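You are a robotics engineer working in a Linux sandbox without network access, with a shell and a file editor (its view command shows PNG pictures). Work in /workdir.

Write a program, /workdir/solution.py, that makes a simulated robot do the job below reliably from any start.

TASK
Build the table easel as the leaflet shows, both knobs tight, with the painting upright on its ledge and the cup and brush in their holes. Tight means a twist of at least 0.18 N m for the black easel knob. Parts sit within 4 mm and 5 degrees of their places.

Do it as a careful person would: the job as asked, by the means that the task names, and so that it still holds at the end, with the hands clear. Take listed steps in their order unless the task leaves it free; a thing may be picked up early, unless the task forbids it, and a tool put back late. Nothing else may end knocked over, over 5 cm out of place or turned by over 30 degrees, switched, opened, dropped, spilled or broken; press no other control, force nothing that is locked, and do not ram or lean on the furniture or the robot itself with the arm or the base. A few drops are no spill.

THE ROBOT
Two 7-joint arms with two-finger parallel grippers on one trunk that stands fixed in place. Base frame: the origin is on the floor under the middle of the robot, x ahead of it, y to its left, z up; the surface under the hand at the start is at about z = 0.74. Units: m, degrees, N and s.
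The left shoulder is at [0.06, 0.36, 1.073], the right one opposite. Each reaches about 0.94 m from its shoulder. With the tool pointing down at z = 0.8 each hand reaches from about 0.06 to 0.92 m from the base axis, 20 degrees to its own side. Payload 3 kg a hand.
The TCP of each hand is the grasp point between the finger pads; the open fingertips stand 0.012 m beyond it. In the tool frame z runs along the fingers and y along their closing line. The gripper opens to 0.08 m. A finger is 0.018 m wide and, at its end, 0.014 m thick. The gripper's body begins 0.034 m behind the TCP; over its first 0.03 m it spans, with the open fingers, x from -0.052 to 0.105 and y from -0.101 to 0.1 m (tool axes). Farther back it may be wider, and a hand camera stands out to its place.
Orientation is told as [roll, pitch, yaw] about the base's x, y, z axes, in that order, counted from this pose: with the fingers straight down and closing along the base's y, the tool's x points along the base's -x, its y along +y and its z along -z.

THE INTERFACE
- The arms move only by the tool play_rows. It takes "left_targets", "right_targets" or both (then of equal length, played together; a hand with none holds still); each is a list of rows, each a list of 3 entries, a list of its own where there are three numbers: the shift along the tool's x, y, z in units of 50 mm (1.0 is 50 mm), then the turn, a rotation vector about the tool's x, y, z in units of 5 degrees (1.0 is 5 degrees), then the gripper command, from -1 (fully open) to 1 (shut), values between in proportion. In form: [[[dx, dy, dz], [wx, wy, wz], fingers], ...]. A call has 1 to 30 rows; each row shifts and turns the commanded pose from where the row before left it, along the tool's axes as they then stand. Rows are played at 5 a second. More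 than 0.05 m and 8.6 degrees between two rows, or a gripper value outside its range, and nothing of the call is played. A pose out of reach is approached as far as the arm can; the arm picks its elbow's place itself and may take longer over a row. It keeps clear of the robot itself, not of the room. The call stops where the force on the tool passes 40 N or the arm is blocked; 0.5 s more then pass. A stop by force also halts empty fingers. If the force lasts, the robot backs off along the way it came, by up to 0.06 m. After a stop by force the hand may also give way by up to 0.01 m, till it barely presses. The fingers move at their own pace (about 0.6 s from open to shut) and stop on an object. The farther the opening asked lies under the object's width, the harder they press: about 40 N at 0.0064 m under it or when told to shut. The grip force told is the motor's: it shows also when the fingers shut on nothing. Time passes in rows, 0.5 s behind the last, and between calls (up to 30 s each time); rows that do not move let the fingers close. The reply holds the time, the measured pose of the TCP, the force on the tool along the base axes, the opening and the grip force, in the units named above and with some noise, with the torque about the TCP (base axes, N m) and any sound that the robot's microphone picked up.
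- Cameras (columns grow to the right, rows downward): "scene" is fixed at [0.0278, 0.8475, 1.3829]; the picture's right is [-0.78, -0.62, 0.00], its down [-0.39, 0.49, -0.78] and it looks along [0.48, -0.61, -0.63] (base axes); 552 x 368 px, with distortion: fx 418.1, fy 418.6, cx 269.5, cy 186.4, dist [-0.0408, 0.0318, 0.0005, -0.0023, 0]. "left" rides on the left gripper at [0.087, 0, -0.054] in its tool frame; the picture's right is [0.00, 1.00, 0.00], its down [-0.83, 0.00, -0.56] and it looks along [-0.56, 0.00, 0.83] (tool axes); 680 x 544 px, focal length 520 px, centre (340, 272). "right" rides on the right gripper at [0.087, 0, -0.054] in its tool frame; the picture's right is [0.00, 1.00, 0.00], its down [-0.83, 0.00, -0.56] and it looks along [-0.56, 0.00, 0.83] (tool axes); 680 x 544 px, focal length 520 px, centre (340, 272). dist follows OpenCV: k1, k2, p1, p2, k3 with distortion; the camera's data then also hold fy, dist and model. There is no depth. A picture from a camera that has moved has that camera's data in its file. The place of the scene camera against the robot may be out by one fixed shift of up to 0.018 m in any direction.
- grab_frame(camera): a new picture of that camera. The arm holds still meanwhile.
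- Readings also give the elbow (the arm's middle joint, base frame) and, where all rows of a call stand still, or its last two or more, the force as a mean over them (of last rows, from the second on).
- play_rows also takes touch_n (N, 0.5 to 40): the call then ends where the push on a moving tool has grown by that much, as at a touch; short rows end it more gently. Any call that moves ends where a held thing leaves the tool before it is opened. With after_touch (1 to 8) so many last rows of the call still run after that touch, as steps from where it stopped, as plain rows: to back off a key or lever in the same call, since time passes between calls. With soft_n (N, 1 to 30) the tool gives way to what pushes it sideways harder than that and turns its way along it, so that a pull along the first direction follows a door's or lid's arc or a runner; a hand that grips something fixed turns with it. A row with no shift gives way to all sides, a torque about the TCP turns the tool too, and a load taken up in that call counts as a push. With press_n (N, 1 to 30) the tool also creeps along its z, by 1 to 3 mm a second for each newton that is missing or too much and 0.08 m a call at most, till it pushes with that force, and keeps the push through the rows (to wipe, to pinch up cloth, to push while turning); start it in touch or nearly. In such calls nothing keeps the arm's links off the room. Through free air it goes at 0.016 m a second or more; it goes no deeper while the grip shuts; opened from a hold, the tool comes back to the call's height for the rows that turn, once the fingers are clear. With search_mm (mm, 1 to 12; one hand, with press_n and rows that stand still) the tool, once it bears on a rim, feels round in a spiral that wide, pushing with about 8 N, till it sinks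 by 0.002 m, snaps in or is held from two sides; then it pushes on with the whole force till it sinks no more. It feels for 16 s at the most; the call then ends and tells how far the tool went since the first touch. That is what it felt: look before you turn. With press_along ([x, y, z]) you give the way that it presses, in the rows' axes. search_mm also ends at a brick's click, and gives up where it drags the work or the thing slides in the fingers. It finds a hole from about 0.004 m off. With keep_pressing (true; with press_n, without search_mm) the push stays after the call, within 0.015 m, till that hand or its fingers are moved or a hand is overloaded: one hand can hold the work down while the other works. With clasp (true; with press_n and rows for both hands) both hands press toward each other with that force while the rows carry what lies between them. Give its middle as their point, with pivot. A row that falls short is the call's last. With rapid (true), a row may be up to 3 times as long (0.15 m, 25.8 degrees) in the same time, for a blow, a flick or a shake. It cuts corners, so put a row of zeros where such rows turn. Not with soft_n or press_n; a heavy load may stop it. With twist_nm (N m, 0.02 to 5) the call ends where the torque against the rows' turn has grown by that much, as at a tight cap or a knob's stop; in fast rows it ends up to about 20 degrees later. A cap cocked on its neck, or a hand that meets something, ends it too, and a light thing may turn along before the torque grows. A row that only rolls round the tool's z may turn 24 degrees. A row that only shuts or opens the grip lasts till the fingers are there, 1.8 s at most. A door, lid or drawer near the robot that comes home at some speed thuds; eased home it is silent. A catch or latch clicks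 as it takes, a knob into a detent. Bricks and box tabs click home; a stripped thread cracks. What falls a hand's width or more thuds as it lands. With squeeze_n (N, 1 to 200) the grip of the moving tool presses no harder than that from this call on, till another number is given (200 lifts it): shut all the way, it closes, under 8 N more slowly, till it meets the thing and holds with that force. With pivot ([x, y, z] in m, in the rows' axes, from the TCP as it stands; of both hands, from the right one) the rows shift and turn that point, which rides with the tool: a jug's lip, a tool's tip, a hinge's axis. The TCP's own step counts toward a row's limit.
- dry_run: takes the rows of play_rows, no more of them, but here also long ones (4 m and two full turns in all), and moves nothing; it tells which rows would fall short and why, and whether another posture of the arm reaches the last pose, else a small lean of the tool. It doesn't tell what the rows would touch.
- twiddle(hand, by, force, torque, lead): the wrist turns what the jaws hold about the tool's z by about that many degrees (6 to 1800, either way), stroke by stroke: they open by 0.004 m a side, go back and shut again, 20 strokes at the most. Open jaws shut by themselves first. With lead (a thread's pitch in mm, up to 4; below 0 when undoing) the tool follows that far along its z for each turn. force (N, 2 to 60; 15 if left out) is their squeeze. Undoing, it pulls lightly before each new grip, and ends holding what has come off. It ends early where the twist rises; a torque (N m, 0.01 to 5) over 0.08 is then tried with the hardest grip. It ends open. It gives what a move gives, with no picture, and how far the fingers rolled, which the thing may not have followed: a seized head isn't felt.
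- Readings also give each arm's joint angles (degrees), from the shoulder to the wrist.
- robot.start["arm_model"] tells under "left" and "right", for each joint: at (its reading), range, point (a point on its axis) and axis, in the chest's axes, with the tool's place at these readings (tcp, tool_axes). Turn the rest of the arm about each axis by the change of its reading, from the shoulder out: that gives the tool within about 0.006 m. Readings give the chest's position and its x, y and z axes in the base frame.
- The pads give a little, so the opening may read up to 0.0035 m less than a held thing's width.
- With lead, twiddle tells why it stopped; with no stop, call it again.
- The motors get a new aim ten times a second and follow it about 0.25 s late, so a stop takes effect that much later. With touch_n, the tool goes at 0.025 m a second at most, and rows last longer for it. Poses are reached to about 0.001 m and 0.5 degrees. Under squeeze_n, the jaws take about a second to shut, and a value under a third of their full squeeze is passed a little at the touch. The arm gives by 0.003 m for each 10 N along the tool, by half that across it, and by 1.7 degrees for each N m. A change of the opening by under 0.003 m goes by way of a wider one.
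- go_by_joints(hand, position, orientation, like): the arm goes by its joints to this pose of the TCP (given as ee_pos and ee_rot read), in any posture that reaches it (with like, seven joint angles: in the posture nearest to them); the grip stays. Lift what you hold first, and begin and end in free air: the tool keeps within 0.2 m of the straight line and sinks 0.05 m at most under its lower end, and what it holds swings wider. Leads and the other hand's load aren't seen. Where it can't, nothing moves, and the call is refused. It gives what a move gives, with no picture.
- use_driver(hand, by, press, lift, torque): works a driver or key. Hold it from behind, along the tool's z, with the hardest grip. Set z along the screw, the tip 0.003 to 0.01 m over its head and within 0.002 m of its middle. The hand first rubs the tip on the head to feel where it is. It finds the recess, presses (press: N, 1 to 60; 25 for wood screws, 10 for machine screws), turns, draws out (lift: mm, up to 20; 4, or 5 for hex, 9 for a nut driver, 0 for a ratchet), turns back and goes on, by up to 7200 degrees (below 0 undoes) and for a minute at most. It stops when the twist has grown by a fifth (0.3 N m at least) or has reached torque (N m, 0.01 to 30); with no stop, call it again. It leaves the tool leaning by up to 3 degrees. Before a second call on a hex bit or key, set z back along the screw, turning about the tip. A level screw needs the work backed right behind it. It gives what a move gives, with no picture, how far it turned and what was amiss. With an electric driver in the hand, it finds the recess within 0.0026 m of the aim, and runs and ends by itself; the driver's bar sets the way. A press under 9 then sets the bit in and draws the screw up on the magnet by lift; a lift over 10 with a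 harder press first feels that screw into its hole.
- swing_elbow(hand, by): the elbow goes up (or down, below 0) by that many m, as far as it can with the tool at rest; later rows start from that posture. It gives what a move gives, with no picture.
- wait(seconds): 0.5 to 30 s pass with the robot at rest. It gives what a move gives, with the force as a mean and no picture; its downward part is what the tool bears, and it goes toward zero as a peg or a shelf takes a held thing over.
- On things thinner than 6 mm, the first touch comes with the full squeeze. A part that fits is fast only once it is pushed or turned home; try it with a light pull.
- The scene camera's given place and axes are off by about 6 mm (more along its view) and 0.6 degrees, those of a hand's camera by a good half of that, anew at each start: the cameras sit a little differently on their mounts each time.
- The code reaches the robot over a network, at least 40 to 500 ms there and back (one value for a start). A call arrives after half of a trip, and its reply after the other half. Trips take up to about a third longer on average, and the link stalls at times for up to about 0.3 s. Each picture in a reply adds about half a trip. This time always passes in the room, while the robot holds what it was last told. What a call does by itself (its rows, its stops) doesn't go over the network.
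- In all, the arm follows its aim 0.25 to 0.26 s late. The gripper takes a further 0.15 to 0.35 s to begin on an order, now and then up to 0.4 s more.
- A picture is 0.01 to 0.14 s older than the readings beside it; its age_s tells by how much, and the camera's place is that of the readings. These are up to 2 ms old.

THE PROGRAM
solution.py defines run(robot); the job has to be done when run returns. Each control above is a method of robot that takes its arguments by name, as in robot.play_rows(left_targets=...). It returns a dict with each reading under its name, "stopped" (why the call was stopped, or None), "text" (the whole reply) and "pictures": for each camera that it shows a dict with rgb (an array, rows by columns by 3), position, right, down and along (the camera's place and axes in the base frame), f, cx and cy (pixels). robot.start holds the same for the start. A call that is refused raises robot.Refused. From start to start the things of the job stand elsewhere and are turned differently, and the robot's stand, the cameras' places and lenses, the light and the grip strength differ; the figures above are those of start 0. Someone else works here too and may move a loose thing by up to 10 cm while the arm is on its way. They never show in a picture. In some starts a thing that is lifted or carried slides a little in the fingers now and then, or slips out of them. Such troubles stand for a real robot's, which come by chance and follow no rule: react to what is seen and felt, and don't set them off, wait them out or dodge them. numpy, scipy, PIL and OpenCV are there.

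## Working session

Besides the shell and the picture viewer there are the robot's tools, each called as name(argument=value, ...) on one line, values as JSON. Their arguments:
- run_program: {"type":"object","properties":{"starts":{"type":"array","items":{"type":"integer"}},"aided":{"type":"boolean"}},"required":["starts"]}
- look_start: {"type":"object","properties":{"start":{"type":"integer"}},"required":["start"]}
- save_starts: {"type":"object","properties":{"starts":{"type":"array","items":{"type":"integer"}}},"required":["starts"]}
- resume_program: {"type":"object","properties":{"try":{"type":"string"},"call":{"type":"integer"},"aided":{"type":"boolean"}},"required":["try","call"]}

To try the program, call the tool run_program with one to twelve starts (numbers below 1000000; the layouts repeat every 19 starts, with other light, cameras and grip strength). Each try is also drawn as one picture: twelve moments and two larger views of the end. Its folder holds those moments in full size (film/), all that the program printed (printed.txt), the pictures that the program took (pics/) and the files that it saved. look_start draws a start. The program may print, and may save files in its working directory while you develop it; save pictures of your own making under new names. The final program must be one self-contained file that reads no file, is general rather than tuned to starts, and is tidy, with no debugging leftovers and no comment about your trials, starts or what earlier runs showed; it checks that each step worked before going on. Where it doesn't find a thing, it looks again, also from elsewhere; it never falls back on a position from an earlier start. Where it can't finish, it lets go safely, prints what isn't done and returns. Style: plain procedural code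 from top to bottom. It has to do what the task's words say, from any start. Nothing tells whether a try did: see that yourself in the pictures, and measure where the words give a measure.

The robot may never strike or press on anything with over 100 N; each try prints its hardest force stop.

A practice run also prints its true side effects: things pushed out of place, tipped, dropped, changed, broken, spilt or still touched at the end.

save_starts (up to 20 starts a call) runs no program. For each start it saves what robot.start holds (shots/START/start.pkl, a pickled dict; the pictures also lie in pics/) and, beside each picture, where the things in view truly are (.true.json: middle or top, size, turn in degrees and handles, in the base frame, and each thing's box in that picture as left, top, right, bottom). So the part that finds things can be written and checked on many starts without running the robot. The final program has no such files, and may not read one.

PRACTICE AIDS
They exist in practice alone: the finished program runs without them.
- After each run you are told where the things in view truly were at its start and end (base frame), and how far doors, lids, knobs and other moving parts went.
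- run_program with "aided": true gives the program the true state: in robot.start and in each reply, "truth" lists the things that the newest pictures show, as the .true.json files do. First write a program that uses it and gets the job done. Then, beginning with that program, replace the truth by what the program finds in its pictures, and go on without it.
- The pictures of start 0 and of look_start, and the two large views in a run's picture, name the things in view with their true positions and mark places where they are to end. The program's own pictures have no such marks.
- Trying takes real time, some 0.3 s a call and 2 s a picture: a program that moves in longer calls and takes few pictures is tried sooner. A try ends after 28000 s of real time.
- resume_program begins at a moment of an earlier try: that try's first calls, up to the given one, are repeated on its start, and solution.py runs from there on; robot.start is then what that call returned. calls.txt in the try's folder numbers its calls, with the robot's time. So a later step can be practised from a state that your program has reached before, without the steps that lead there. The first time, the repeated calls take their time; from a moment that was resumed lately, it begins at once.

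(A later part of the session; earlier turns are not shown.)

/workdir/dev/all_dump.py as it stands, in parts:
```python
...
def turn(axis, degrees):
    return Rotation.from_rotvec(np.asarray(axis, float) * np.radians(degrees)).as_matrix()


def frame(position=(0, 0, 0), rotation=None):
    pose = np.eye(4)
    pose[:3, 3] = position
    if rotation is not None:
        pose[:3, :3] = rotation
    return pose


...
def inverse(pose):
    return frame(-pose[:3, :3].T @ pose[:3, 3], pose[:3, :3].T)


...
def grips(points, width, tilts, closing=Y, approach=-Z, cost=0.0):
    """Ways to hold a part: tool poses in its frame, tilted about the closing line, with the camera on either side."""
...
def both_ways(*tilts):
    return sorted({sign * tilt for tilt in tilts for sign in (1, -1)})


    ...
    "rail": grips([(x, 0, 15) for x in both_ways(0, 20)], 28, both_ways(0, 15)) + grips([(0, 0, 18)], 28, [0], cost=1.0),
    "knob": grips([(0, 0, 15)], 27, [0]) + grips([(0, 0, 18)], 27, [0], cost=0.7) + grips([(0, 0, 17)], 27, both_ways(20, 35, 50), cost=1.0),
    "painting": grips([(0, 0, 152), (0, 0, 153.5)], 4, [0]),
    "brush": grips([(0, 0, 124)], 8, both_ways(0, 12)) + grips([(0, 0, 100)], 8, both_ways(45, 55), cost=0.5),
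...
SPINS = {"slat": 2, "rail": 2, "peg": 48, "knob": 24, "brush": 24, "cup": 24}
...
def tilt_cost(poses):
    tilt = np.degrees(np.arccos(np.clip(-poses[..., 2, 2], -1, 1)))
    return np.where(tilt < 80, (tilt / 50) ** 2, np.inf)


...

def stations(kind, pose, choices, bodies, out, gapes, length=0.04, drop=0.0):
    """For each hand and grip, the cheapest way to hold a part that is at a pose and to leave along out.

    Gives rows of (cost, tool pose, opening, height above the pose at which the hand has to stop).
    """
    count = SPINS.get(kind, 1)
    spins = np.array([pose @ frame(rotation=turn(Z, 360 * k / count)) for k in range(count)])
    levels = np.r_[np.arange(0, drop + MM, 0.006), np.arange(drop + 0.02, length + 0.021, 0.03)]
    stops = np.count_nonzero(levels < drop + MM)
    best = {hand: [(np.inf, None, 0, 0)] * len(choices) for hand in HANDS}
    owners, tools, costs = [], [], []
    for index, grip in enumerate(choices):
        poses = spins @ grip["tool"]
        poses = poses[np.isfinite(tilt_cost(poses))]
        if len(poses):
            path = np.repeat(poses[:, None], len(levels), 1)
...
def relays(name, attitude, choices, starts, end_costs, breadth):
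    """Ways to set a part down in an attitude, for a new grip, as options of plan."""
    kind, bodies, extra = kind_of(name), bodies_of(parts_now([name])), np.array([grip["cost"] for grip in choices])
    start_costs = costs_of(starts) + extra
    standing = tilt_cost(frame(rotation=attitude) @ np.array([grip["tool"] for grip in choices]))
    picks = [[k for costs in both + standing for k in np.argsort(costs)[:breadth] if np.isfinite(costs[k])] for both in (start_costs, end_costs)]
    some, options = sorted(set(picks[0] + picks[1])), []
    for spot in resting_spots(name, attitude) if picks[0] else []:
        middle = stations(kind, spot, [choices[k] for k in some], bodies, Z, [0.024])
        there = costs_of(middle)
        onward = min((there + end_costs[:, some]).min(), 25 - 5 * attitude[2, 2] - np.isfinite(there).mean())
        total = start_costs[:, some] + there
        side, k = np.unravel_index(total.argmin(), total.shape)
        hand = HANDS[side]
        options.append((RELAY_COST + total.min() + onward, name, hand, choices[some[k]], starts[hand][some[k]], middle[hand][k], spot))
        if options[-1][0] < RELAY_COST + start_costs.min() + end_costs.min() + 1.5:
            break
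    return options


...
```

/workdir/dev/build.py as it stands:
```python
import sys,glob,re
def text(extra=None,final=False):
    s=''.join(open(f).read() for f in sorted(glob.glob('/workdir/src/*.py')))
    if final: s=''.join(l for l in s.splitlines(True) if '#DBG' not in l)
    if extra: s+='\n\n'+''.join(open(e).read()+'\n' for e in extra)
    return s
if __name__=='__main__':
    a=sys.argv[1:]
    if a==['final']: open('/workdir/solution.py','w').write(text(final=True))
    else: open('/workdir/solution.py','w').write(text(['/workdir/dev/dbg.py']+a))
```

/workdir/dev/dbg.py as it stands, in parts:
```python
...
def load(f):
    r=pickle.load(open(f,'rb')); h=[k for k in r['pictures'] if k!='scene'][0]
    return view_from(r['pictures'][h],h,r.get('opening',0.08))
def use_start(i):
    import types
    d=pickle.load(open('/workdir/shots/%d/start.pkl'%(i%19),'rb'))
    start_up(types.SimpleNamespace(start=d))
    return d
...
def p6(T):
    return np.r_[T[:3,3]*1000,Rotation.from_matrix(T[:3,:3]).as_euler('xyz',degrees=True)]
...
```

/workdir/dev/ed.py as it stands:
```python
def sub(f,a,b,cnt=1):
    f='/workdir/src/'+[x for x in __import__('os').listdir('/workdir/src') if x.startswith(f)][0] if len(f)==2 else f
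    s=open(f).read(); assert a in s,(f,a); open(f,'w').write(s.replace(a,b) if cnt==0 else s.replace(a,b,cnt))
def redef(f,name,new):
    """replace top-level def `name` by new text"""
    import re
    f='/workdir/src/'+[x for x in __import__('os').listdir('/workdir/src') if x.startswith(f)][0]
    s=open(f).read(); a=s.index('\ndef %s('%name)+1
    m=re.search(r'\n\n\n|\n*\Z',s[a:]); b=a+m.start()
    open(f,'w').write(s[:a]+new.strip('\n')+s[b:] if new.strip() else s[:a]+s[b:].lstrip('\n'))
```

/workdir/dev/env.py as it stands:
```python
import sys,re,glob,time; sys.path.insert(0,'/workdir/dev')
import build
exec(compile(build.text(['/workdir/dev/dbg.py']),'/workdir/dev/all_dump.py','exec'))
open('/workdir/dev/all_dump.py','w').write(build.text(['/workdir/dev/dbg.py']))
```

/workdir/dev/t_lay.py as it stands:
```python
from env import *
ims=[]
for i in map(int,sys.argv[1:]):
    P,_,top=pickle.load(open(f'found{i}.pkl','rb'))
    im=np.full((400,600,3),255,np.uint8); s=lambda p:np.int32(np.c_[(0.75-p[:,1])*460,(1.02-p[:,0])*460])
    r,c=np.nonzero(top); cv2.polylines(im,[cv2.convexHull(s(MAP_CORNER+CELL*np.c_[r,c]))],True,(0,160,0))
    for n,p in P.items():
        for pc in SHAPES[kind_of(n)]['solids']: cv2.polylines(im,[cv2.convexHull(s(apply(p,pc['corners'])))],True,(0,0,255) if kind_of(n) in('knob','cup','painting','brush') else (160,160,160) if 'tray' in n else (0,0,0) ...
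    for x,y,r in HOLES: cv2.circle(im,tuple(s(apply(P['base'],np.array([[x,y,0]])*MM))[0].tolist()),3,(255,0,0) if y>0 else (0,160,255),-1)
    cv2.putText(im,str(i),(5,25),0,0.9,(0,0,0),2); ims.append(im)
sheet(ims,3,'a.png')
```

View /workdir/dev/a.png

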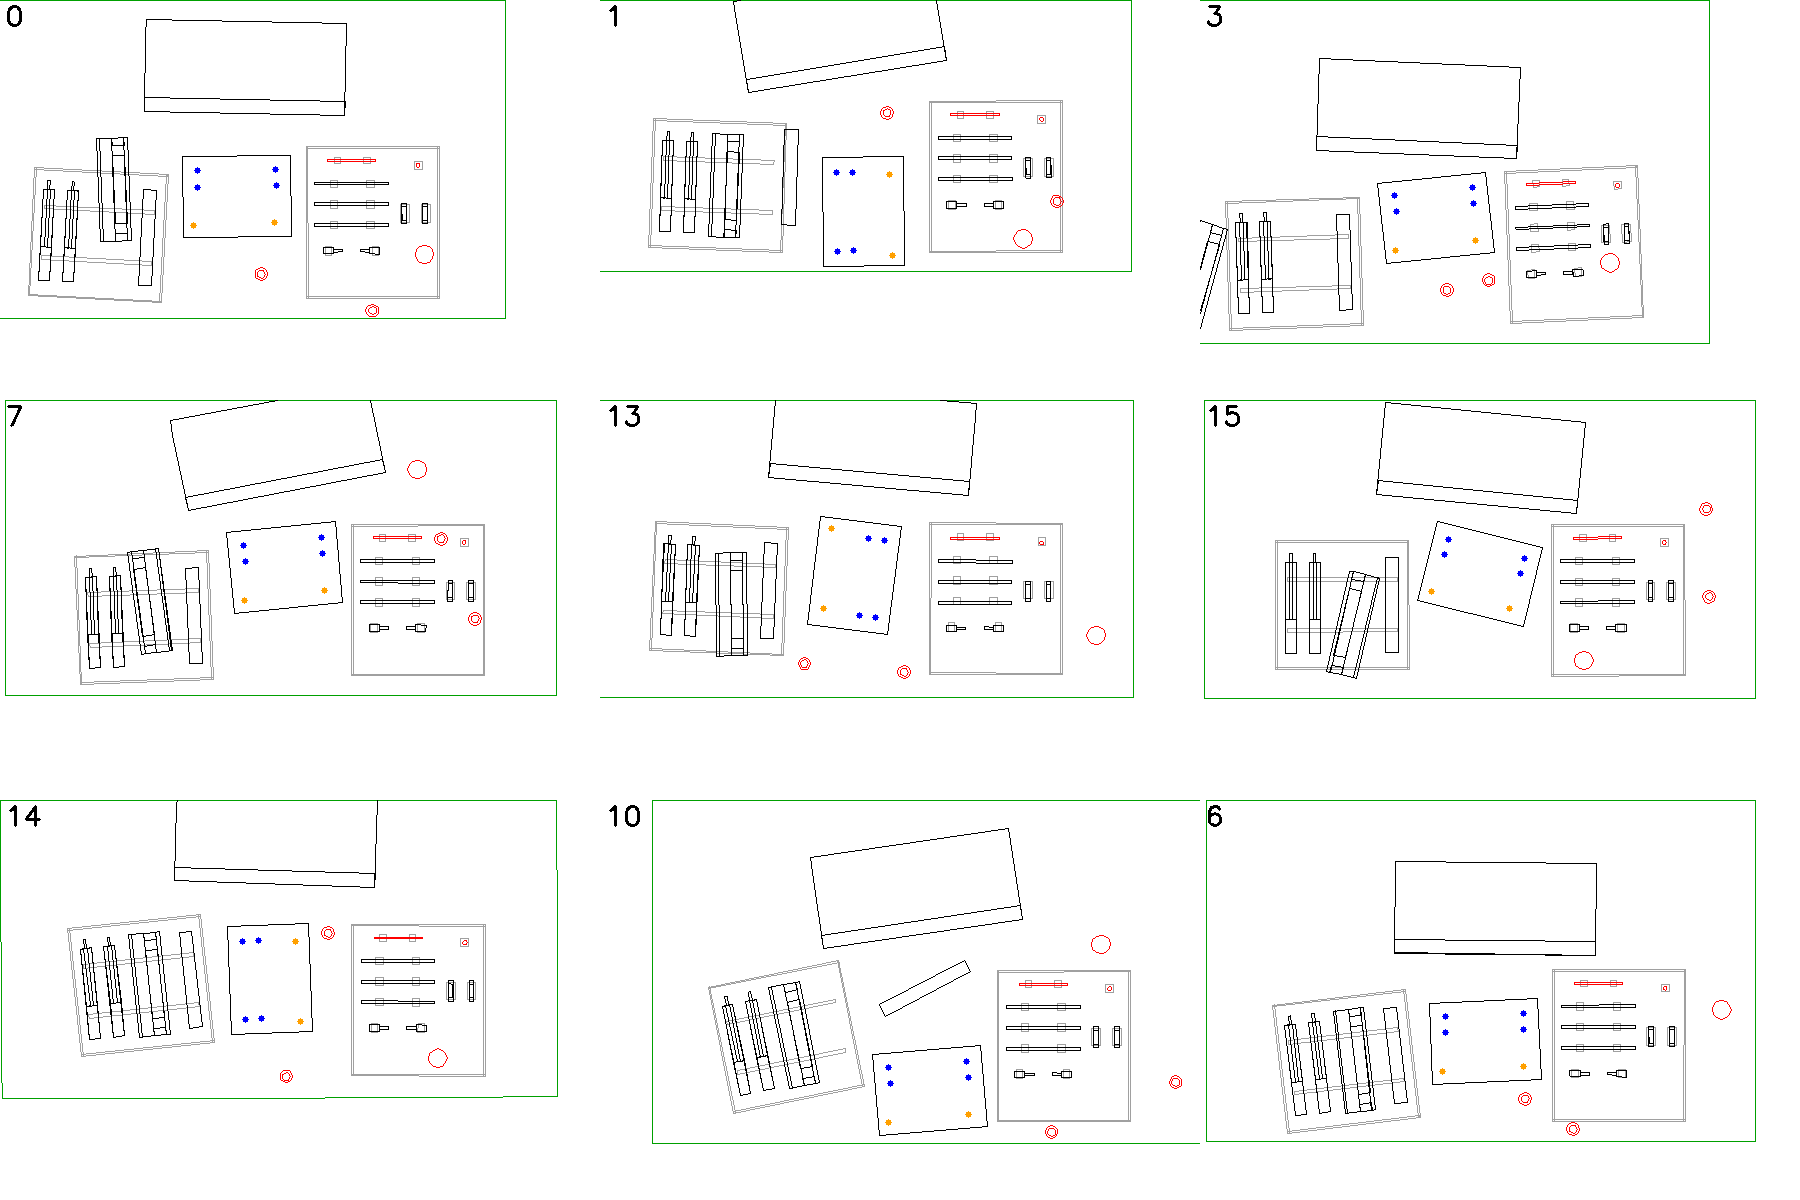

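```bash
cd /workdir/dev; export OMP_NUM_THREADS=1 OPENBLAS_NUM_THREADS=1
python3 - <<'E'
from ed import *
sub('60','''    count = SPINS.get(kind, 1)
    spins = np.array([pose @ frame(rotation=turn(Z, 360 * k / count)) for k in range(count)])
''','''    spins = spins_of(kind, pose)
''')
sub('60','''def stations(''','''def spins_of(kind, pose):
    """The poses that are the same for a symmetric part."""
    count = SPINS.get(kind, 1)
    return np.array([pose @ frame(rotation=turn(Z, 360 * k / count)) for k in range(count)])


def stations(''')
sub('60','''tilt_cost(frame(rotation=attitude) @ np.array([grip["tool"] for grip in choices]))''','''tilt_cost(spins_of(kind, frame(rotation=attitude))[:, None] @ np.array([grip["tool"] for grip in choices])).min(0)''')
sub('60','''grips([(0, 0, 152), (0, 0, 153.5)], 4, [0]),''','''grips([(0, 0, 152), (0, 0, 153.5)], 4, [0]) + grips([(0, 0, 154)], 4, both_ways(15), cost=0.3) + grips([(0, 0, 155)], 4, both_ways(28), cost=0.6),''')
sub('60','''both_ways(20, 35, 50), cost=1.0),''','''both_ways(15, 25, 35, 42, 50, 57), cost=1.0),''')
E
(python3 t_plan.py 0 1 2 3 4 5 6 7 8 9 > o1.txt 2>&1 &  python3 t_plan.py 10 11 12 13 14 15 16 17 18 > o2.txt 2>&1; wait); cat o1.txt o2.txt | cut -c1-220
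```

```text
start 0 [593. 235. -89.]
  upright l  | 4.7 l 1@[  4   0 178] w24 pick 3.0/t30 put 1.4/t60
  brace lef  | 6.8 r 0@[ 0 14 24] w10 pick 0.0/t10 put 0.0/t10 | 4.7 l 0@[ 0 33 17] w10 pick 1.3/t29 put 3.2/t29
  brace rig  | 7.6 r 1@[ 0 26 17] w10 pick 0.1/t1 put 0.0/t0 | 5.5 l 1@[ 0 14 24] w10 pick 1.2/t41 put 4.3/t41
  peg left   | 4.0 l 1@[ 10   0 -17] w14 pick 2.5/t20 put 1.2/t36
  peg right  | 4.4 r 0@[  9   0 -12] w14 pick 0.7/t0 put 0.0/t0 | 1.7 l 0@[ 10   0 -17] w14 pick 0.2/t20 put 1.2/t36
  slat low   | 3.5 l 0@[-15   0  39] w6 pick 0.2/t20 put 3.3/t20 drop36
  slat midd  | 6.2 r 1@[71  0 36] w6 pick 2.1/t13 put 0.2/t13 | 0.8 l 1@[-15   0  39] w6 pick 0.7/t20 put 0.2/t20
  slat high  | 5.8 l 2@[64  0 36] w6 pick 2.6/t20 put 2.2/t20 drop12
  30 s
start 1 [560. 177.   1.]
  upright r  | 4.8 l 2@[  8   0 105] w24 pick 0.0/t1 put 0.0/t0 | 2.3 r 2@[  8   0 178] w24 pick 1.1/t48 put 0.7/t42
  brace lef  | 3.9 r 1@[ 0 26 17] w10 pick 0.0/t1 put 0.0/t0 | 1.9 l 1@[ 0 33 17] w10 pick 0.3/t29 put 1.3/t29
  brace rig  | 4.4 r 2@[ 0 26 17] w10 pick 0.0/t1 put 0.0/t0 | 2.4 l 2@[ 0 40 16] w10 pick 0.4/t21 put 1.4/t21
  peg left   | 4.3 r 1@[ 10   0 -17] w14 pick 2.8/t20 put 1.2/t36
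  peg right  | 4.3 l 2@[  9   0 -12] w14 pick 0.8/t0 put 0.0/t0 | 1.5 l 2@[ 10   0 -19] w14 pick 0.4/t28 put 0.6/t40
  slat midd  | 4.8 l 2@[71  0 36] w6 pick 0.6/t28 put 0.9/t28 | 0.3 l 2@[-15   0  39] w6 pick 0.2/t20 put 0.2/t20
  slat high  | 3.6 r 3@[71  0 36] w6 pick 0.4/t20 put 0.2/t20 | 0.0 l 3@[-15   0  33] w6 pick 0.0/t0 put 0.0/t0
  rail plac  FAIL ends {'left': (0.0), 'right': (0.0)}[{'left': inf, 'right': inf}]
  knob left  | 6.5 l 1@[ 0  0 17] w27 pick 2.4/t26 put 0.3/t25 | 0.5 r 1@[ 0  0 15] w27 pick 0.5/t0 put 0.0/t0
  knob righ  FAIL ends {'left': (0.0), 'right': (0.3)}[{'left': inf, 'right': inf}]
  38 s
start 2 [451. 138.  -5.]
  upright r  | 10.1 l 0@[  8   0 105] w24 pick 2.2/t0 put 1.0/t0 | 4.4 r 0@[  8   0 178] w24 pick 2.5/t40 put 1.4/t50
  brace lef  | 6.6 l 0@[ 0 14 24] w10 pick 0.0/t10 put 0.0/t10 | 4.5 l 0@[ 0 33 17] w10 pick 0.6/t29 put 3.7/t29
  brace rig  | 3.9 l 1@[ 0 14 24] w10 pick 0.0/t10 put 0.0/t10 | 1.8 l 1@[ 0 40 16] w10 pick 0.3/t25 put 0.9/t25
  peg left   | 5.0 r 0@[ 10   0 -17] w14 pick 2.3/t20 put 2.3/t30
  peg right  | 4.2 l 1@[ 10   0 -19] w14 pick 3.1/t28 put 0.6/t40
  ledge pla  | 4.0 l e@[  0 -43  26] w6 pick 2.3/t0 put 0.2/t0
  slat low   | 3.5 l 2@[-15   0  39] w6 pick 0.2/t20 put 3.3/t20 drop36
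  slat midd  | 3.9 r 1@[71  0 36] w6 pick 0.4/t20 put 0.2/t20 | 0.3 l 1@[-15   0  39] w6 pick 0.2/t20 put 0.2/t20
  slat high  | 3.6 r 0@[-71   0  36] w6 pick 0.4/t20 put 0.2/t20 | 0.0 l 0@[-15   0  39] w6 pick 0.0/t0 put 0.0/t0
  knob righ  | 5.2 r 0@[ 0  0 17] w27 pick 1.3/t24 put 0.3/t25 | 0.6 l 0@[ 0  0 15] w27 pick 0.6/t0 put 0.0/t0
  46 s
start 3 [546. 237. -84.]
  upright l  | 4.3 l 1@[  4   0 178] w24 pick 2.6/t30 put 1.4/t60
  upright r  | 5.8 l 0@[  8   0 105] w24 pick 0.7/t1 put 0.7/t0 | 1.9 l 0@[  4   0 178] w24 pick 0.9/t48 put 0.7/t42
  brace lef  FAIL ends {'left': inf, 'right': inf}[{'left': (0.0), 'right': (0.0)}, {'left': (0.0), 'right': (0.0)}]
  brace rig  FAIL ends {'left': inf, 'right': inf}[{'left': (0.0), 'right': (0.0)}]
  peg left   | 4.4 l 1@[ 10   0 -17] w14 pick 2.8/t20 put 1.2/t36
  peg right  | 5.5 r 0@[  9   0 -12] w14 pick 0.9/t0 put 0.0/t0 | 2.6 l 0@[ 10   0 -17] w14 pick 0.7/t20 put 1.6/t30
  slat low   | 3.5 l 0@[-15   0  39] w6 pick 0.2/t20 put 3.3/t20 drop36
  slat midd  | 6.1 r 1@[71  0 36] w6 pick 2.2/t13 put 0.6/t13 | 0.3 l 1@[-15   0  39] w6 pick 0.2/t20 put 0.2/t20
  slat high  | 6.5 r 2@[-71   0  36] w6 pick 2.5/t13 put 0.8/t13 | 0.3 r 2@[15  0 39] w6 pick 0.1/t12 put 0.1/t12
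  43 s
start 4 [581. 141. -92.]
  upright r  | 5.6 l 0@[  8   0 178] w24 pick 0.4/t30 put 0.4/t30 | 2.1 l 0@[  8   0 178] w24 pick 0.9/t48 put 0.7/t42
  brace lef  | 5.3 r 1@[ 0 26 17] w10 pick 0.0/t0 put 0.0/t0 | 3.2 l 1@[ 0 33 17] w10 pick 0.8/t29 put 2.3/t29
  brace rig  | 5.2 r 0@[ 0 14 24] w10 pick 0.0/t10 put 0.0/t10 | 3.2 r 0@[ 0 40 16] w10 pick 0.5/t21 put 2.0/t21
  peg left   | 4.4 l 1@[ 10   0 -17] w14 pick 2.8/t20 put 1.2/t36
  peg right  | 4.6 l 0@[  9   0 -12] w14 pick 0.6/t0 put 0.0/t0 | 2.0 l 0@[ 10   0 -19] w14 pick 0.9/t28 put 0.6/t40
  ledge pla  | 5.0 l e@[  6 -12  18] w67 pick 0.1/t14 put 1.4/t15 | 1.6 r e@[  0 -43  26] w6 pick 0.0/t0 put 0.1/t0
  slat low   | 3.5 l 0@[-15   0  39] w6 pick 0.2/t20 put 3.3/t20 drop36
  slat midd  | 5.2 r 1@[71  0 36] w6 pick 1.2/t20 put 0.7/t20 | 0.3 l 1@[-15   0  39] w6 pick 0.2/t20 put 0.2/t20
  slat high  | 5.5 r 2@[71  0 36] w6 pick 2.4/t13 put 0.1/t13 | 0.0 r 2@[ 5  0 39] w6 pick 0.0/t0 put 0.0/t0
  38 s
start 5 [533. 145.  25.]
  upright r  | 6.2 l 1@[  8   0 105] w24 pick 0.6/t0 put 0.1/t0 | 3.0 l 1@[  4   0 178] w24 pick 1.2/t55 put 1.6/t35
  brace lef  | 5.0 r 1@[ 0 26 17] w10 pick 0.0/t10 put 0.2/t10 | 2.8 r 1@[ 0 26 17] w10 pick 1.3/t55 put 1.4/t55
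  brace rig  | 4.9 r 0@[ 0 14 24] w10 pick 0.2/t20 put 0.4/t20 | 2.3 l 0@[ 0 33 17] w10 pick 0.6/t29 put 1.5/t29
  peg left   | 4.1 l 1@[ 10   0 -17] w14 pick 2.5/t20 put 1.2/t36
  peg right  | 4.6 l 0@[  9   0 -12] w14 pick 0.6/t0 put 0.1/t0 | 1.9 l 0@[ 10   0 -17] w14 pick 0.3/t20 put 1.2/t36
  slat low   | 3.5 r 0@[-15   0  39] w6 pick 0.2/t20 put 3.3/t20 drop36
  slat midd  | 4.6 r 1@[71  0 36] w6 pick 0.4/t20 put 0.9/t20 | 0.3 r 1@[-15   0  39] w6 pick 0.2/t20 put 0.2/t20
  slat high  | 4.3 r 2@[71  0 36] w6 pick 0.4/t20 put 0.9/t20 | 0.0 r 2@[-15   0  33] w6 pick 0.0/t0 put 0.0/t0
  38 s
start 6 [496. 130. -87.]
  upright r  | 10.1 l 1@[  8   0 105] w24 pick 1.9/t0 put 0.0/t0 | 2.8 l 1@[  4   0 178] w24 pick 1.1/t40 put 1.5/t50
  brace lef  | 4.3 l 2@[ 0 26 17] w10 pick 0.0/t10 put 0.2/t10 | 2.0 l 2@[ 0 33 17] w10 pick 0.6/t29 put 1.2/t29
  brace rig  | 5.1 r 1@[ 0 14 24] w10 pick 0.0/t10 put 0.0/t10 | 3.0 r 1@[ 0 40 16] w10 pick 0.6/t21 put 1.9/t21
  peg left   | 4.1 r 2@[ 10   0 -17] w14 pick 2.5/t20 put 1.2/t36
  peg right  | 4.2 l 1@[ 10   0 -17] w14 pick 2.6/t20 put 1.2/t36
  ledge pla  | 3.6 l e@[  0 -43  26] w6 pick 1.9/t0 put 0.2/t0
  slat low   | 3.5 l 2@[-15   0  39] w6 pick 0.2/t20 put 3.3/t20 drop36
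  slat midd  | 6.2 l 3@[-64   0  36] w6 pick 2.4/t20 put 0.4/t20 | 0.3 r 3@[-15   0  39] w6 pick 0.2/t20 put 0.2/t20
  slat high  | 5.9 r 1@[71  0 36] w6 pick 2.8/t13 put 0.1/t13 | 0.0 r 1@[-15   0  33] w6 pick 0.0/t0 put 0.0/t0
  rail plac  FAIL ends {'left': (0.0), 'right': (0.0)}[{'left': inf, 'right': inf}]
  29 s
start 7 [656. 131. -84.]
  upright l  | 5.2 l 1@[  8   0 105] w24 pick 0.6/t0 put 0.0/t0 | 2.1 r 1@[  0   0 178] w24 pick 0.6/t30 put 1.4/t60
  upright r  | 5.4 l 0@[  8   0 105] w24 pick 0.5/t0 put 0.0/t0 | 1.9 l 0@[  4   0 178] w24 pick 0.6/t40 put 1.0/t50
  brace lef  FAIL ends {'left': inf, 'right': inf}[{'left': (0.7), 'right': (0.0)}, {'left': (0.2), 'right': (0.0)}]
  brace rig  FAIL ends {'left': inf, 'right': inf}[{'left': (0.2), 'right': (0.0)}]
  peg left   | 4.3 l 1@[ 10   0 -17] w14 pick 2.6/t20 put 1.3/t36
  peg right  | 5.2 r 0@[  9   0 -12] w14 pick 0.7/t0 put 0.0/t0 | 2.4 l 0@[ 10   0 -17] w14 pick 0.3/t20 put 1.8/t30
  slat low   | 3.5 l 0@[-15   0  39] w6 pick 0.2/t20 put 3.3/t20 drop36
  slat midd  | 5.1 r 1@[-71   0  36] w6 pick 1.3/t20 put 0.6/t20 | 0.3 l 1@[-15   0  39] w6 pick 0.2/t20 put 0.2/t20
  slat high  | 5.7 r 2@[64  0 36] w6 pick 2.5/t20 put 2.2/t20 drop12
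  knob righ  | 9.3 l 1@[ 0  0 17] w27 pick 5.2/t50 put 1.0/t42 | 0.1 r 1@[ 0  0 15] w27 pick 0.0/t0 put 0.1/t0
  31 s
start 8 [488. 205.   5.]
  upright r  | 7.6 l 0@[  4   0 178] w24 pick 0.4/t30 put 0.4/t30 | 4.6 l 0@[  8   0 178] w24 pick 1.2/t55 put 2.9/t35
  brace lef  | 6.6 l 0@[ 0 14 24] w10 pick 0.0/t10 put 0.0/t10 | 4.6 l 0@[ 0 33 17] w10 pick 0.7/t29 put 3.6/t29
  brace rig  | 4.4 l 1@[ 0 14 24] w10 pick 0.0/t10 put 0.0/t10 | 2.3 l 1@[ 0 40 16] w10 pick 0.2/t21 put 1.5/t21
  peg left   | 5.0 r 1@[ 10   0 -17] w14 pick 2.7/t20 put 2.0/t30
  peg right  | 4.2 l 0@[ 10   0 -17] w14 pick 2.7/t20 put 1.2/t36
  slat low   | 3.5 l 0@[-15   0  39] w6 pick 0.2/t20 put 3.3/t20 drop36
  slat midd  | 3.9 r 2@[71  0 36] w6 pick 0.4/t20 put 0.2/t20 | 0.3 r 2@[-15   0  39] w6 pick 0.2/t20 put 0.2/t20
  slat high  | 3.6 r 1@[71  0 36] w6 pick 0.5/t20 put 0.2/t20 | 0.0 r 1@[15  0 39] w6 pick 0.0/t0 put 0.0/t0
  knob righ  | 7.0 l 0@[ 0  0 17] w27 pick 2.8/t22 put 0.4/t25 | 0.8 l 0@[ 0  0 15] w27 pick 0.8/t0 put 0.0/t0
  31 s
start 9 [593. 149. -94.]
  upright l  | 3.5 l 2@[  4   0 178] w24 pick 1.8/t30 put 1.4/t60
  upright r  | 6.2 l 1@[  0   0 105] w24 pick 0.8/t0 put 0.9/t0 | 1.9 l 1@[  4   0 178] w24 pick 0.6/t40 put 1.0/t50
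  brace lef  FAIL ends {'left': inf, 'right': inf}[{'left': (0.2), 'right': (0.0)}, {'left': (0.0), 'right': (0.0)}]
  brace rig  | 5.9 r 2@[ 0 14 24] w10 pick 0.0/t10 put 0.0/t10 | 3.9 r 2@[ 0 40 16] w10 pick 0.3/t21 put 3.0/t21
  peg left   | 4.8 r 1@[  9   0 -12] w14 pick 1.1/t0 put 0.0/t0 | 1.7 l 1@[ 10   0 -17] w14 pick 0.2/t20 put 1.2/t36
  peg right  | 5.1 l 2@[ 10   0 -19] w14 pick 4.0/t28 put 0.6/t40
  slat low   | 3.5 l 1@[-15   0  39] w6 pick 0.2/t20 put 3.3/t20 drop36
  slat midd  | 5.8 r 2@[71  0 36] w6 pick 2.4/t13 put 0.1/t13 | 0.3 l 2@[-15   0  39] w6 pick 0.2/t20 put 0.2/t20
  slat high  | 5.2 r 3@[71  0 36] w6 pick 2.1/t13 put 0.1/t13 | 0.0 r 3@[15  0 33] w6 pick 0.0/t0 put 0.0/t0
  28 s
start 10 [389.  32. -85.]
  upright r  | 7.4 l 0@[  8   0 105] w24 pick 1.5/t0 put 0.6/t0 | 2.8 l 0@[  8   0 178] w24 pick 1.2/t55 put 1.1/t35
  brace lef  | 3.9 r 0@[ 0 14 24] w10 pick 0.2/t20 put 0.2/t20 | 1.5 l 0@[ 0 33 17] w10 pick 0.3/t29 put 1.0/t29
  brace rig  | 3.9 r 1@[ 0 14 24] w10 pick 0.2/t20 put 0.2/t20 | 1.5 l 1@[ 0 33 17] w10 pick 0.3/t29 put 1.0/t29
  peg left   | 4.4 l 1@[  9   0 -12] w14 pick 0.6/t0 put 0.1/t0 | 1.7 r 1@[ 10   0 -19] w14 pick 0.6/t28 put 0.6/t40
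  peg right  | 6.8 r 0@[  9   0 -12] w14 pick 2.7/t0 put 0.1/t0 | 2.0 r 0@[ 10   0 -17] w14 pick 0.4/t20 put 1.3/t36
  slat low   | 3.5 r 0@[-15   0  39] w6 pick 0.2/t20 put 3.3/t20 drop36
  slat midd  | 3.9 r 2@[-71   0  36] w6 pick 0.5/t20 put 0.2/t20 | 0.3 l 2@[-15   0  39] w6 pick 0.2/t20 put 0.2/t20
  slat high  | 3.8 r 1@[71  0 36] w6 pick 0.6/t20 put 0.2/t20 | 0.0 l 1@[-15   0  33] w6 pick 0.0/t0 put 0.0/t0
  knob righ  | 3.5 r 0@[ 0  0 17] w27 pick 0.4/t15 put 0.1/t15 | 0.0 l 0@[ 0  0 15] w27 pick 0.0/t0 put 0.0/t0
  41 s
start 11 [490.  93. -90.]
  upright r  | 6.4 l 1@[  8   0 105] w24 pick 1.7/t0 put 0.0/t0 | 2.1 l 1@[  0   0 178] w24 pick 0.6/t40 put 1.5/t50
  brace lef  | 4.9 r 2@[ 0 14 24] w10 pick 0.0/t10 put 0.0/t10 | 2.8 l 2@[ 0 33 17] w10 pick 1.5/t29 put 1.1/t29
  brace rig  | 3.7 r 1@[ 0 14 24] w10 pick 0.0/t10 put 0.0/t10 | 1.6 r 1@[ 0 33 17] w10 pick 0.4/t29 put 1.0/t29
  peg left   | 4.2 l 2@[ 10   0 -17] w14 pick 2.6/t20 put 1.2/t36
  peg right  | 4.3 l 1@[  9   0 -12] w14 pick 0.6/t0 put 0.0/t0 | 1.7 l 1@[ 10   0 -17] w14 pick 0.2/t20 put 1.2/t36
  slat low   | 3.5 l 2@[-15   0  39] w6 pick 0.2/t20 put 3.3/t20 drop36
  slat midd  | 4.3 r 3@[-71   0  36] w6 pick 0.8/t20 put 0.2/t20 | 0.3 r 3@[-15   0  39] w6 pick 0.2/t20 put 0.2/t20
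  slat high  | 5.6 r 1@[64  0 36] w6 pick 2.4/t20 put 2.2/t20 drop12
  rail plac  FAIL ends {'left': (0.0), 'right': (0.0)}[{'left': inf, 'right': inf}]
  39 s
start 12 [539. 190. -97.]
  brace lef  | 5.3 l 1@[ 0 20 19] w10 pick 0.0/t0 put 0.0/t0 | 3.3 l 1@[ 0 33 17] w10 pick 0.3/t29 put 2.7/t29
  brace rig  FAIL ends {'left': inf, 'right': inf}[{'left': (0.0), 'right': (0.0)}]
  peg left   | 4.3 l 1@[ 10   0 -19] w14 pick 3.2/t28 put 0.6/t40
  peg right  | 5.3 l 2@[  9   0 -12] w14 pick 1.0/t0 put 0.6/t0 | 1.7 l 2@[ 10   0 -19] w14 pick 0.6/t28 put 0.6/t40
  slat midd  | 6.7 r 2@[-71   0  36] w6 pick 2.9/t13 put 0.1/t13 | 0.7 l 2@[15  0 39] w6 pick 0.5/t20 put 0.2/t20
  slat high  | 5.7 l 3@[64  0 36] w6 pick 2.6/t20 put 2.2/t20 drop12
  knob righ  | 3.6 r 1@[ 0  0 17] w27 pick 0.4/t10 put 0.2/t15 | 0.0 r 1@[ 0  0 15] w27 pick 0.0/t0 put 0.0/t0
  31 s
start 13 [638. 198. 173.]
  upright l  | 4.9 l 1@[  8   0 105] w24 pick 0.4/t2 put 0.1/t0 | 1.9 r 1@[  0   0 178] w24 pick 0.9/t40 put 1.0/t50
  upright r  | 4.5 l 2@[  8   0 105] w24 pick 0.0/t1 put 0.1/t0 | 1.9 l 2@[  4   0 178] w24 pick 0.9/t48 put 0.7/t42
  brace lef  | 6.5 l 2@[ 0 14 24] w10 pick 0.0/t1 put 0.1/t0 | 4.4 r 2@[ 0 26 17] w10 pick 0.6/t34 put 3.8/t34
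  brace rig  | 4.8 r 1@[ 0 26 17] w10 pick 0.0/t0 put 0.0/t0 | 2.8 l 1@[ 0 26 17] w10 pick 1.3/t55 put 1.4/t55
  peg left   FAIL ends {'left': inf, 'right': inf}[{'left': (0.6), 'right': (1.0)}, {'left': (0.7), 'right': (0.7)}]
  peg right  | 4.3 r 2@[ 10   0 -19] w14 pick 3.2/t28 put 0.6/t40
  slat low   | 3.5 l 1@[-15   0  39] w6 pick 0.2/t20 put 3.3/t20 drop36
  slat midd  | 4.1 r 2@[71  0 36] w6 pick 0.3/t28 put 0.3/t28 | 0.5 r 2@[-15   0  39] w6 pick 0.2/t20 put 0.3/t20
  slat high  | 4.0 r 3@[71  0 36] w6 pick 0.5/t20 put 0.2/t20 | 0.3 r 3@[ 0  0 39] w6 pick 0.2/t20 put 0.2/t20
  38 s
start 14 [630. 162.   2.]
  upright r  | 8.4 l 0@[  8   0 105] w24 pick 0.0/t0 put 0.5/t0 | 5.3 l 0@[  8   0 178] w24 pick 1.8/t48 put 3.0/t42
  brace lef  | 4.5 r 1@[ 0 26 17] w10 pick 0.0/t1 put 0.0/t0 | 2.4 l 1@[ 0 33 17] w10 pick 1.2/t29 put 1.0/t29
  brace rig  | 4.6 r 0@[ 0 26 17] w10 pick 0.1/t0 put 0.0/t0 | 2.5 l 0@[ 0 33 17] w10 pick 1.3/t29 put 1.0/t29
  peg left   | 4.2 l 0@[ 10   0 -17] w14 pick 2.6/t20 put 1.2/t36
  peg right  | 4.6 r 1@[  9   0 -12] w14 pick 0.7/t0 put 0.0/t0 | 1.9 l 1@[ 10   0 -17] w14 pick 0.3/t20 put 1.2/t36
  slat low   | 3.5 r 0@[15  0 39] w6 pick 0.2/t20 put 3.3/t20 drop36
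  slat midd  | 4.5 l 1@[71  0 36] w6 pick 0.9/t28 put 0.3/t28 | 0.3 l 1@[-15   0  39] w6 pick 0.2/t20 put 0.2/t20
  slat high  | 4.8 l 2@[-71   0  36] w6 pick 1.0/t28 put 0.3/t28 | 0.1 l 2@[ 5  0 39] w6 pick 0.1/t12 put 0.1/t12
  35 s
start 15 [ 642.  140. -104.]
  brace lef  FAIL ends {'left': inf, 'right': inf}[{'left': (0.7), 'right': (0.0)}, {'left': (0.1), 'right': (0.0)}]
  brace rig  FAIL ends {'left': inf, 'right': inf}[{'left': (0.1), 'right': (0.0)}]
  peg left   | 4.1 l 1@[ 10   0 -17] w14 pick 2.5/t20 put 1.2/t36
  peg right  | 4.7 r 2@[  9   0 -12] w14 pick 0.8/t0 put 0.0/t0 | 1.9 l 2@[ 10   0 -17] w14 pick 0.3/t20 put 1.2/t36
  slat low   | 3.5 l 1@[-15   0  39] w6 pick 0.2/t20 put 3.3/t20 drop36
  slat midd  | 5.2 r 2@[71  0 36] w6 pick 1.8/t13 put 0.1/t13 | 0.3 l 2@[-15   0  39] w6 pick 0.2/t20 put 0.2/t20
  slat high  | 5.9 r 3@[64  0 36] w6 pick 2.7/t20 put 2.2/t20 drop12
  knob left  | 4.2 r 2@[ 0  0 17] w27 pick 0.0/t4 put 0.1/t15 | 1.1 l 2@[ 0  0 15] w27 pick 1.1/t0 put 0.0/t0
  26 s
start 16 [536. 179.   2.]
  upright r  | 11.9 l 2@[  8   0 105] w24 pick 1.2/t1 put 3.3/t0 | 5.0 l 2@[  8   0 178] w24 pick 1.7/t55 put 2.8/t35
  brace lef  | 5.1 l 1@[ 0 26 17] w10 pick 0.0/t10 put 0.2/t10 | 2.8 l 1@[ 0 40 16] w10 pick 0.5/t25 put 1.7/t25
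  brace rig  | 4.1 l 2@[ 0 26 17] w10 pick 0.0/t10 put 0.2/t10 | 1.9 l 2@[ 0 40 16] w10 pick 0.5/t25 put 0.8/t25
  peg left   | 4.2 r 1@[ 10   0 -19] w14 pick 3.1/t28 put 0.6/t40
  peg right  | 4.3 l 2@[ 10   0 -17] w14 pick 2.8/t20 put 1.2/t36
  slat midd  | 4.4 r 2@[71  0 36] w6 pick 0.4/t20 put 0.7/t20 | 0.3 r 2@[-15   0  39] w6 pick 0.2/t20 put 0.2/t20
  slat high  | 4.2 r 3@[-71   0  36] w6 pick 0.4/t20 put 0.7/t20 | 0.1 r 3@[-15   0  33] w6 pick 0.1/t12 put 0.1/t12
  knob righ  FAIL ends {'left': (0.0), 'right': (0.1)}[{'left': inf, 'right': inf}]
  37 s
start 17 [532. 147. -18.]
  upright r  | 28.3 l 1@[  8   0 105] w24 pick 0.9/t0 put 0.0/t0 | 27.3 l 1@[  8   0 105] w24 pick 0.0/t0 put 0.0/t0 | 27.3 l 1@[  8   0 105] w24 pick 0.0/t0 put 0.0/t0
  brace lef  | 4.4 r 2@[ 0 14 24] w10 pick 0.0/t10 put 0.0/t10 | 2.3 l 2@[ 0 40 16] w10 pick 0.2/t21 put 1.5/t21
  brace rig  | 3.8 r 1@[ 0 14 24] w10 pick 0.0/t10 put 0.2/t10 | 1.5 l 1@[ 0 33 17] w10 pick 0.3/t29 put 1.0/t29
  peg left   | 4.2 r 2@[ 10   0 -17] w14 pick 2.7/t20 put 1.2/t36
  peg right  | 4.1 l 1@[ 10   0 -17] w14 pick 2.6/t20 put 1.2/t36
  slat low   | 3.5 r 1@[-15   0  39] w6 pick 0.2/t20 put 3.3/t20 drop36
  slat midd  | 4.2 r 2@[-71   0  36] w6 pick 0.4/t20 put 0.4/t20 | 0.4 l 2@[-15   0  39] w6 pick 0.2/t20 put 0.2/t20
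  slat high  | 4.1 r 3@[-71   0  36] w6 pick 0.5/t20 put 0.4/t20 | 0.1 r 3@[-5  0 39] w6 pick 0.1/t0 put 0.0/t0
  67 s
start 18 [632. 248. 162.]
  upright l  | 5.4 l 1@[  8   0 105] w24 pick 0.3/t1 put 0.0/t0 | 2.6 r 1@[  8   0 178] w24 pick 0.4/t30 put 1.7/t60
  upright r  | 3.8 l 0@[  8   0 178] w24 pick 2.3/t40 put 1.0/t50
  brace lef  | 5.4 r 1@[ 0 14 24] w10 pick 0.0/t1 put 0.0/t0 | 3.4 r 1@[ 0 46 16] w10 pick 0.4/t15 put 1.4/t15
  brace rig  | 4.8 r 0@[ 0 26 17] w10 pick 0.0/t1 put 0.0/t0 | 4.8 r 0@[ 0 46 16] w10 pick 1.7/t15 put 1.5/t15
  peg left   | 5.1 l 0@[ 10   0 -17] w14 pick 2.7/t20 put 2.1/t30
  peg right  | 4.8 r 1@[  9   0 -12] w14 pick 0.6/t0 put 0.0/t0 | 2.2 r 1@[ 10   0 -19] w14 pick 0.6/t28 put 1.2/t40
  slat low   | 3.5 l 0@[-15   0  39] w6 pick 0.2/t20 put 3.3/t20 drop36
  slat midd  | 4.0 r 1@[71  0 36] w6 pick 0.5/t20 put 0.2/t20 | 0.3 l 1@[-15   0  39] w6 pick 0.2/t20 put 0.2/t20
  slat high  | 4.7 r 2@[-71   0  36] w6 pick 0.9/t20 put 0.2/t20 | 0.1 l 2@[-15   0  33] w6 pick 0.1/t12 put 0.1/t12
  32 s
```

```bash
cd /workdir/dev; export OMP_NUM_THREADS=1 OPENBLAS_NUM_THREADS=1
cat > t_q.py <<'E'
from env import *
for i in range(19):
    use_start(i); P,_,top=pickle.load(open(f'found{i}.pkl','rb'))
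    T=inverse(P['long_tray']); S=inverse(P['small_tray'])
    print(i,'rail',p6(T@P['rail']).round(),'ledge',p6(T@P['ledge']).round(),*['%s %s'%(n,p6(S@p).round()[:5]) for n,p in P.items() if 'knob' in n])
E
python3 t_q.py; python3 t_lay.py 1 6 11 16 17 9 12 2 8
```

```text
0 rail [109.   0.  12.   1.  -0. -90.] ledge [ 42. 101.  11.  -1.  -2. -85.] knob 0 [-242. -111.    6.    1.    4.] knob 1 [   0. -190.    6.   -8.   -3.]
1 rail [-153.  -24.    5.  -25.    0.   90.] ledge [-30.  -0.  12.  -0.   0.  90.] knob 1 [-237.  140.   -1.    1.   -1.] knob 2 [133. -53.   5.  -6.  -2.]
2 rail [-105.   82.   12.   -1.    1.   76.] ledge [-30.   0.  14.  -0.  -0.  90.] knob 0 [-292. -142.    3.    2.    0.] knob 1 [-155.   52.    2.  -15.   -0.]
3 rail [108.  -0.  10.  -1.  -0.  90.] ledge [-197.  -20.    2.   -0.    3. -108.] knob 0 [-280.  -88.    1.    3.    7.] knob 1 [-189.  -71.    0.    1.    7.]
4 rail [-280.  184.   -1.   -1.    0.   -6.] ledge [-47.  83.  12.  -2.  -1. -55.] knob 0 [  80. -194.    1.   -2.    2.] knob 1 [  27. -192.    1.    0.    1.]
5 rail [-103.  -51.   12.    0.    0.  -92.] ledge [-30.  -0.  12.  -1.  -0.  90.] knob 0 [243. 116.  -0.  -9.  -5.] knob 1 [211. -52.  -1.  -5.  -1.]
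6 rail [108.  -0.  12.  -0.  -0.  90.] ledge [ 30.  -0.  12.  -1.   0. -90.] knob 1 [-204. -116.   -0.    2.   -0.] knob 2 [-100. -183.   -1.   -4.    7.]
7 rail [-109.   -0.   12.   -1.   -0.  -90.] ledge [ -1. -34.  12.  -0.   0. -85.] knob 0 [124. -41.   7.  -6.   1.] knob 1 [ 50. 134.   6.  -1.  -8.]
8 rail [108.   0.  12.   1.   0. -90.] ledge [ 40. -70.  12.  -1.   1. -99.] knob 0 [-246.  142.    1.    2.   -4.] knob 1 [ 157. -117.    4.    9.    1.]
9 rail [ -57. -133.   10.    1.   -1.   38.] ledge [-308.  138.    0.   -1.   -0.  174.] knob 1 [  54. -191.   -1.   -3.    5.] knob 2 [  -9. -100.    5.   -3.   -1.]
10 rail [-316.  -44.    0.   -0.   -0.   16.] ledge [-30.   0.  13.  -1.  -0.  90.] knob 0 [243. -79.   5.  -1.   0.] knob 1 [ -26. -188.    1.   -3.    5.]
11 rail [108.  -0.  12.   0.  -0.  90.] ledge [ 30.  -0.  12.  -1.   0. -90.] knob 1 [-187. -162.   -1.    0.    1.] knob 2 [-327. -182.   -1.    1.    1.]
12 rail [ 307. -159.   -2.   -1.   -0.  154.] ledge [ 57. -38.  12.  -0.  -0. 120.] knob 1 [114. 187.   1.  -3.  -5.] knob 2 [ 113. -102.    6.   -3.    0.]
13 rail [108.  -0.  12.   0.  -0. -90.] ledge [ 40. -32.  12.  -1.   0. -87.] knob 1 [-199. -160.   -0.    1.    3.] knob 2 [-416. -141.   -1.   -0.    1.]
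14 rail [-108.   -0.   12.    0.   -0.  -90.] ledge [-30.  -0.  13.  -1.  -0.  90.] knob 0 [-287. -167.    1.    1.    4.] knob 1 [-197.  145.    1.   -1.    1.]
15 rail [108.  -0.  12.   0.  -0.  90.] ledge [ 12. -40.  12.  -0.  -0.  77.] knob 1 [198.   8.  -0.  -9.  -4.] knob 2 [192. 198.   1. -11.  -3.]
16 rail [108.   0.  12.  -1.   0.  90.] ledge [ 30.  -0.  11.  -0.   0. -90.] knob 1 [-308. -146.   -0.    3.    3.] knob 2 [  28. -103.    5.   -2.    3.]
17 rail [104. -73.  11.  -0.  -1.  99.] ledge [ 30.   0.  12.  -1.   0. -90.] knob 1 [  7. 308.   0.   2.  -4.] knob 2 [ -51. -134.    4.    1.    1.]
18 rail [108.   0.  11.   1.  -0. -90.] ledge [ 15. -10.  12.  -1.   0.  86.] knob 0 [214.  -1.   0.  -5.  -2.] knob 1 [ -20. -187.   -1.   -2.    2.]
```

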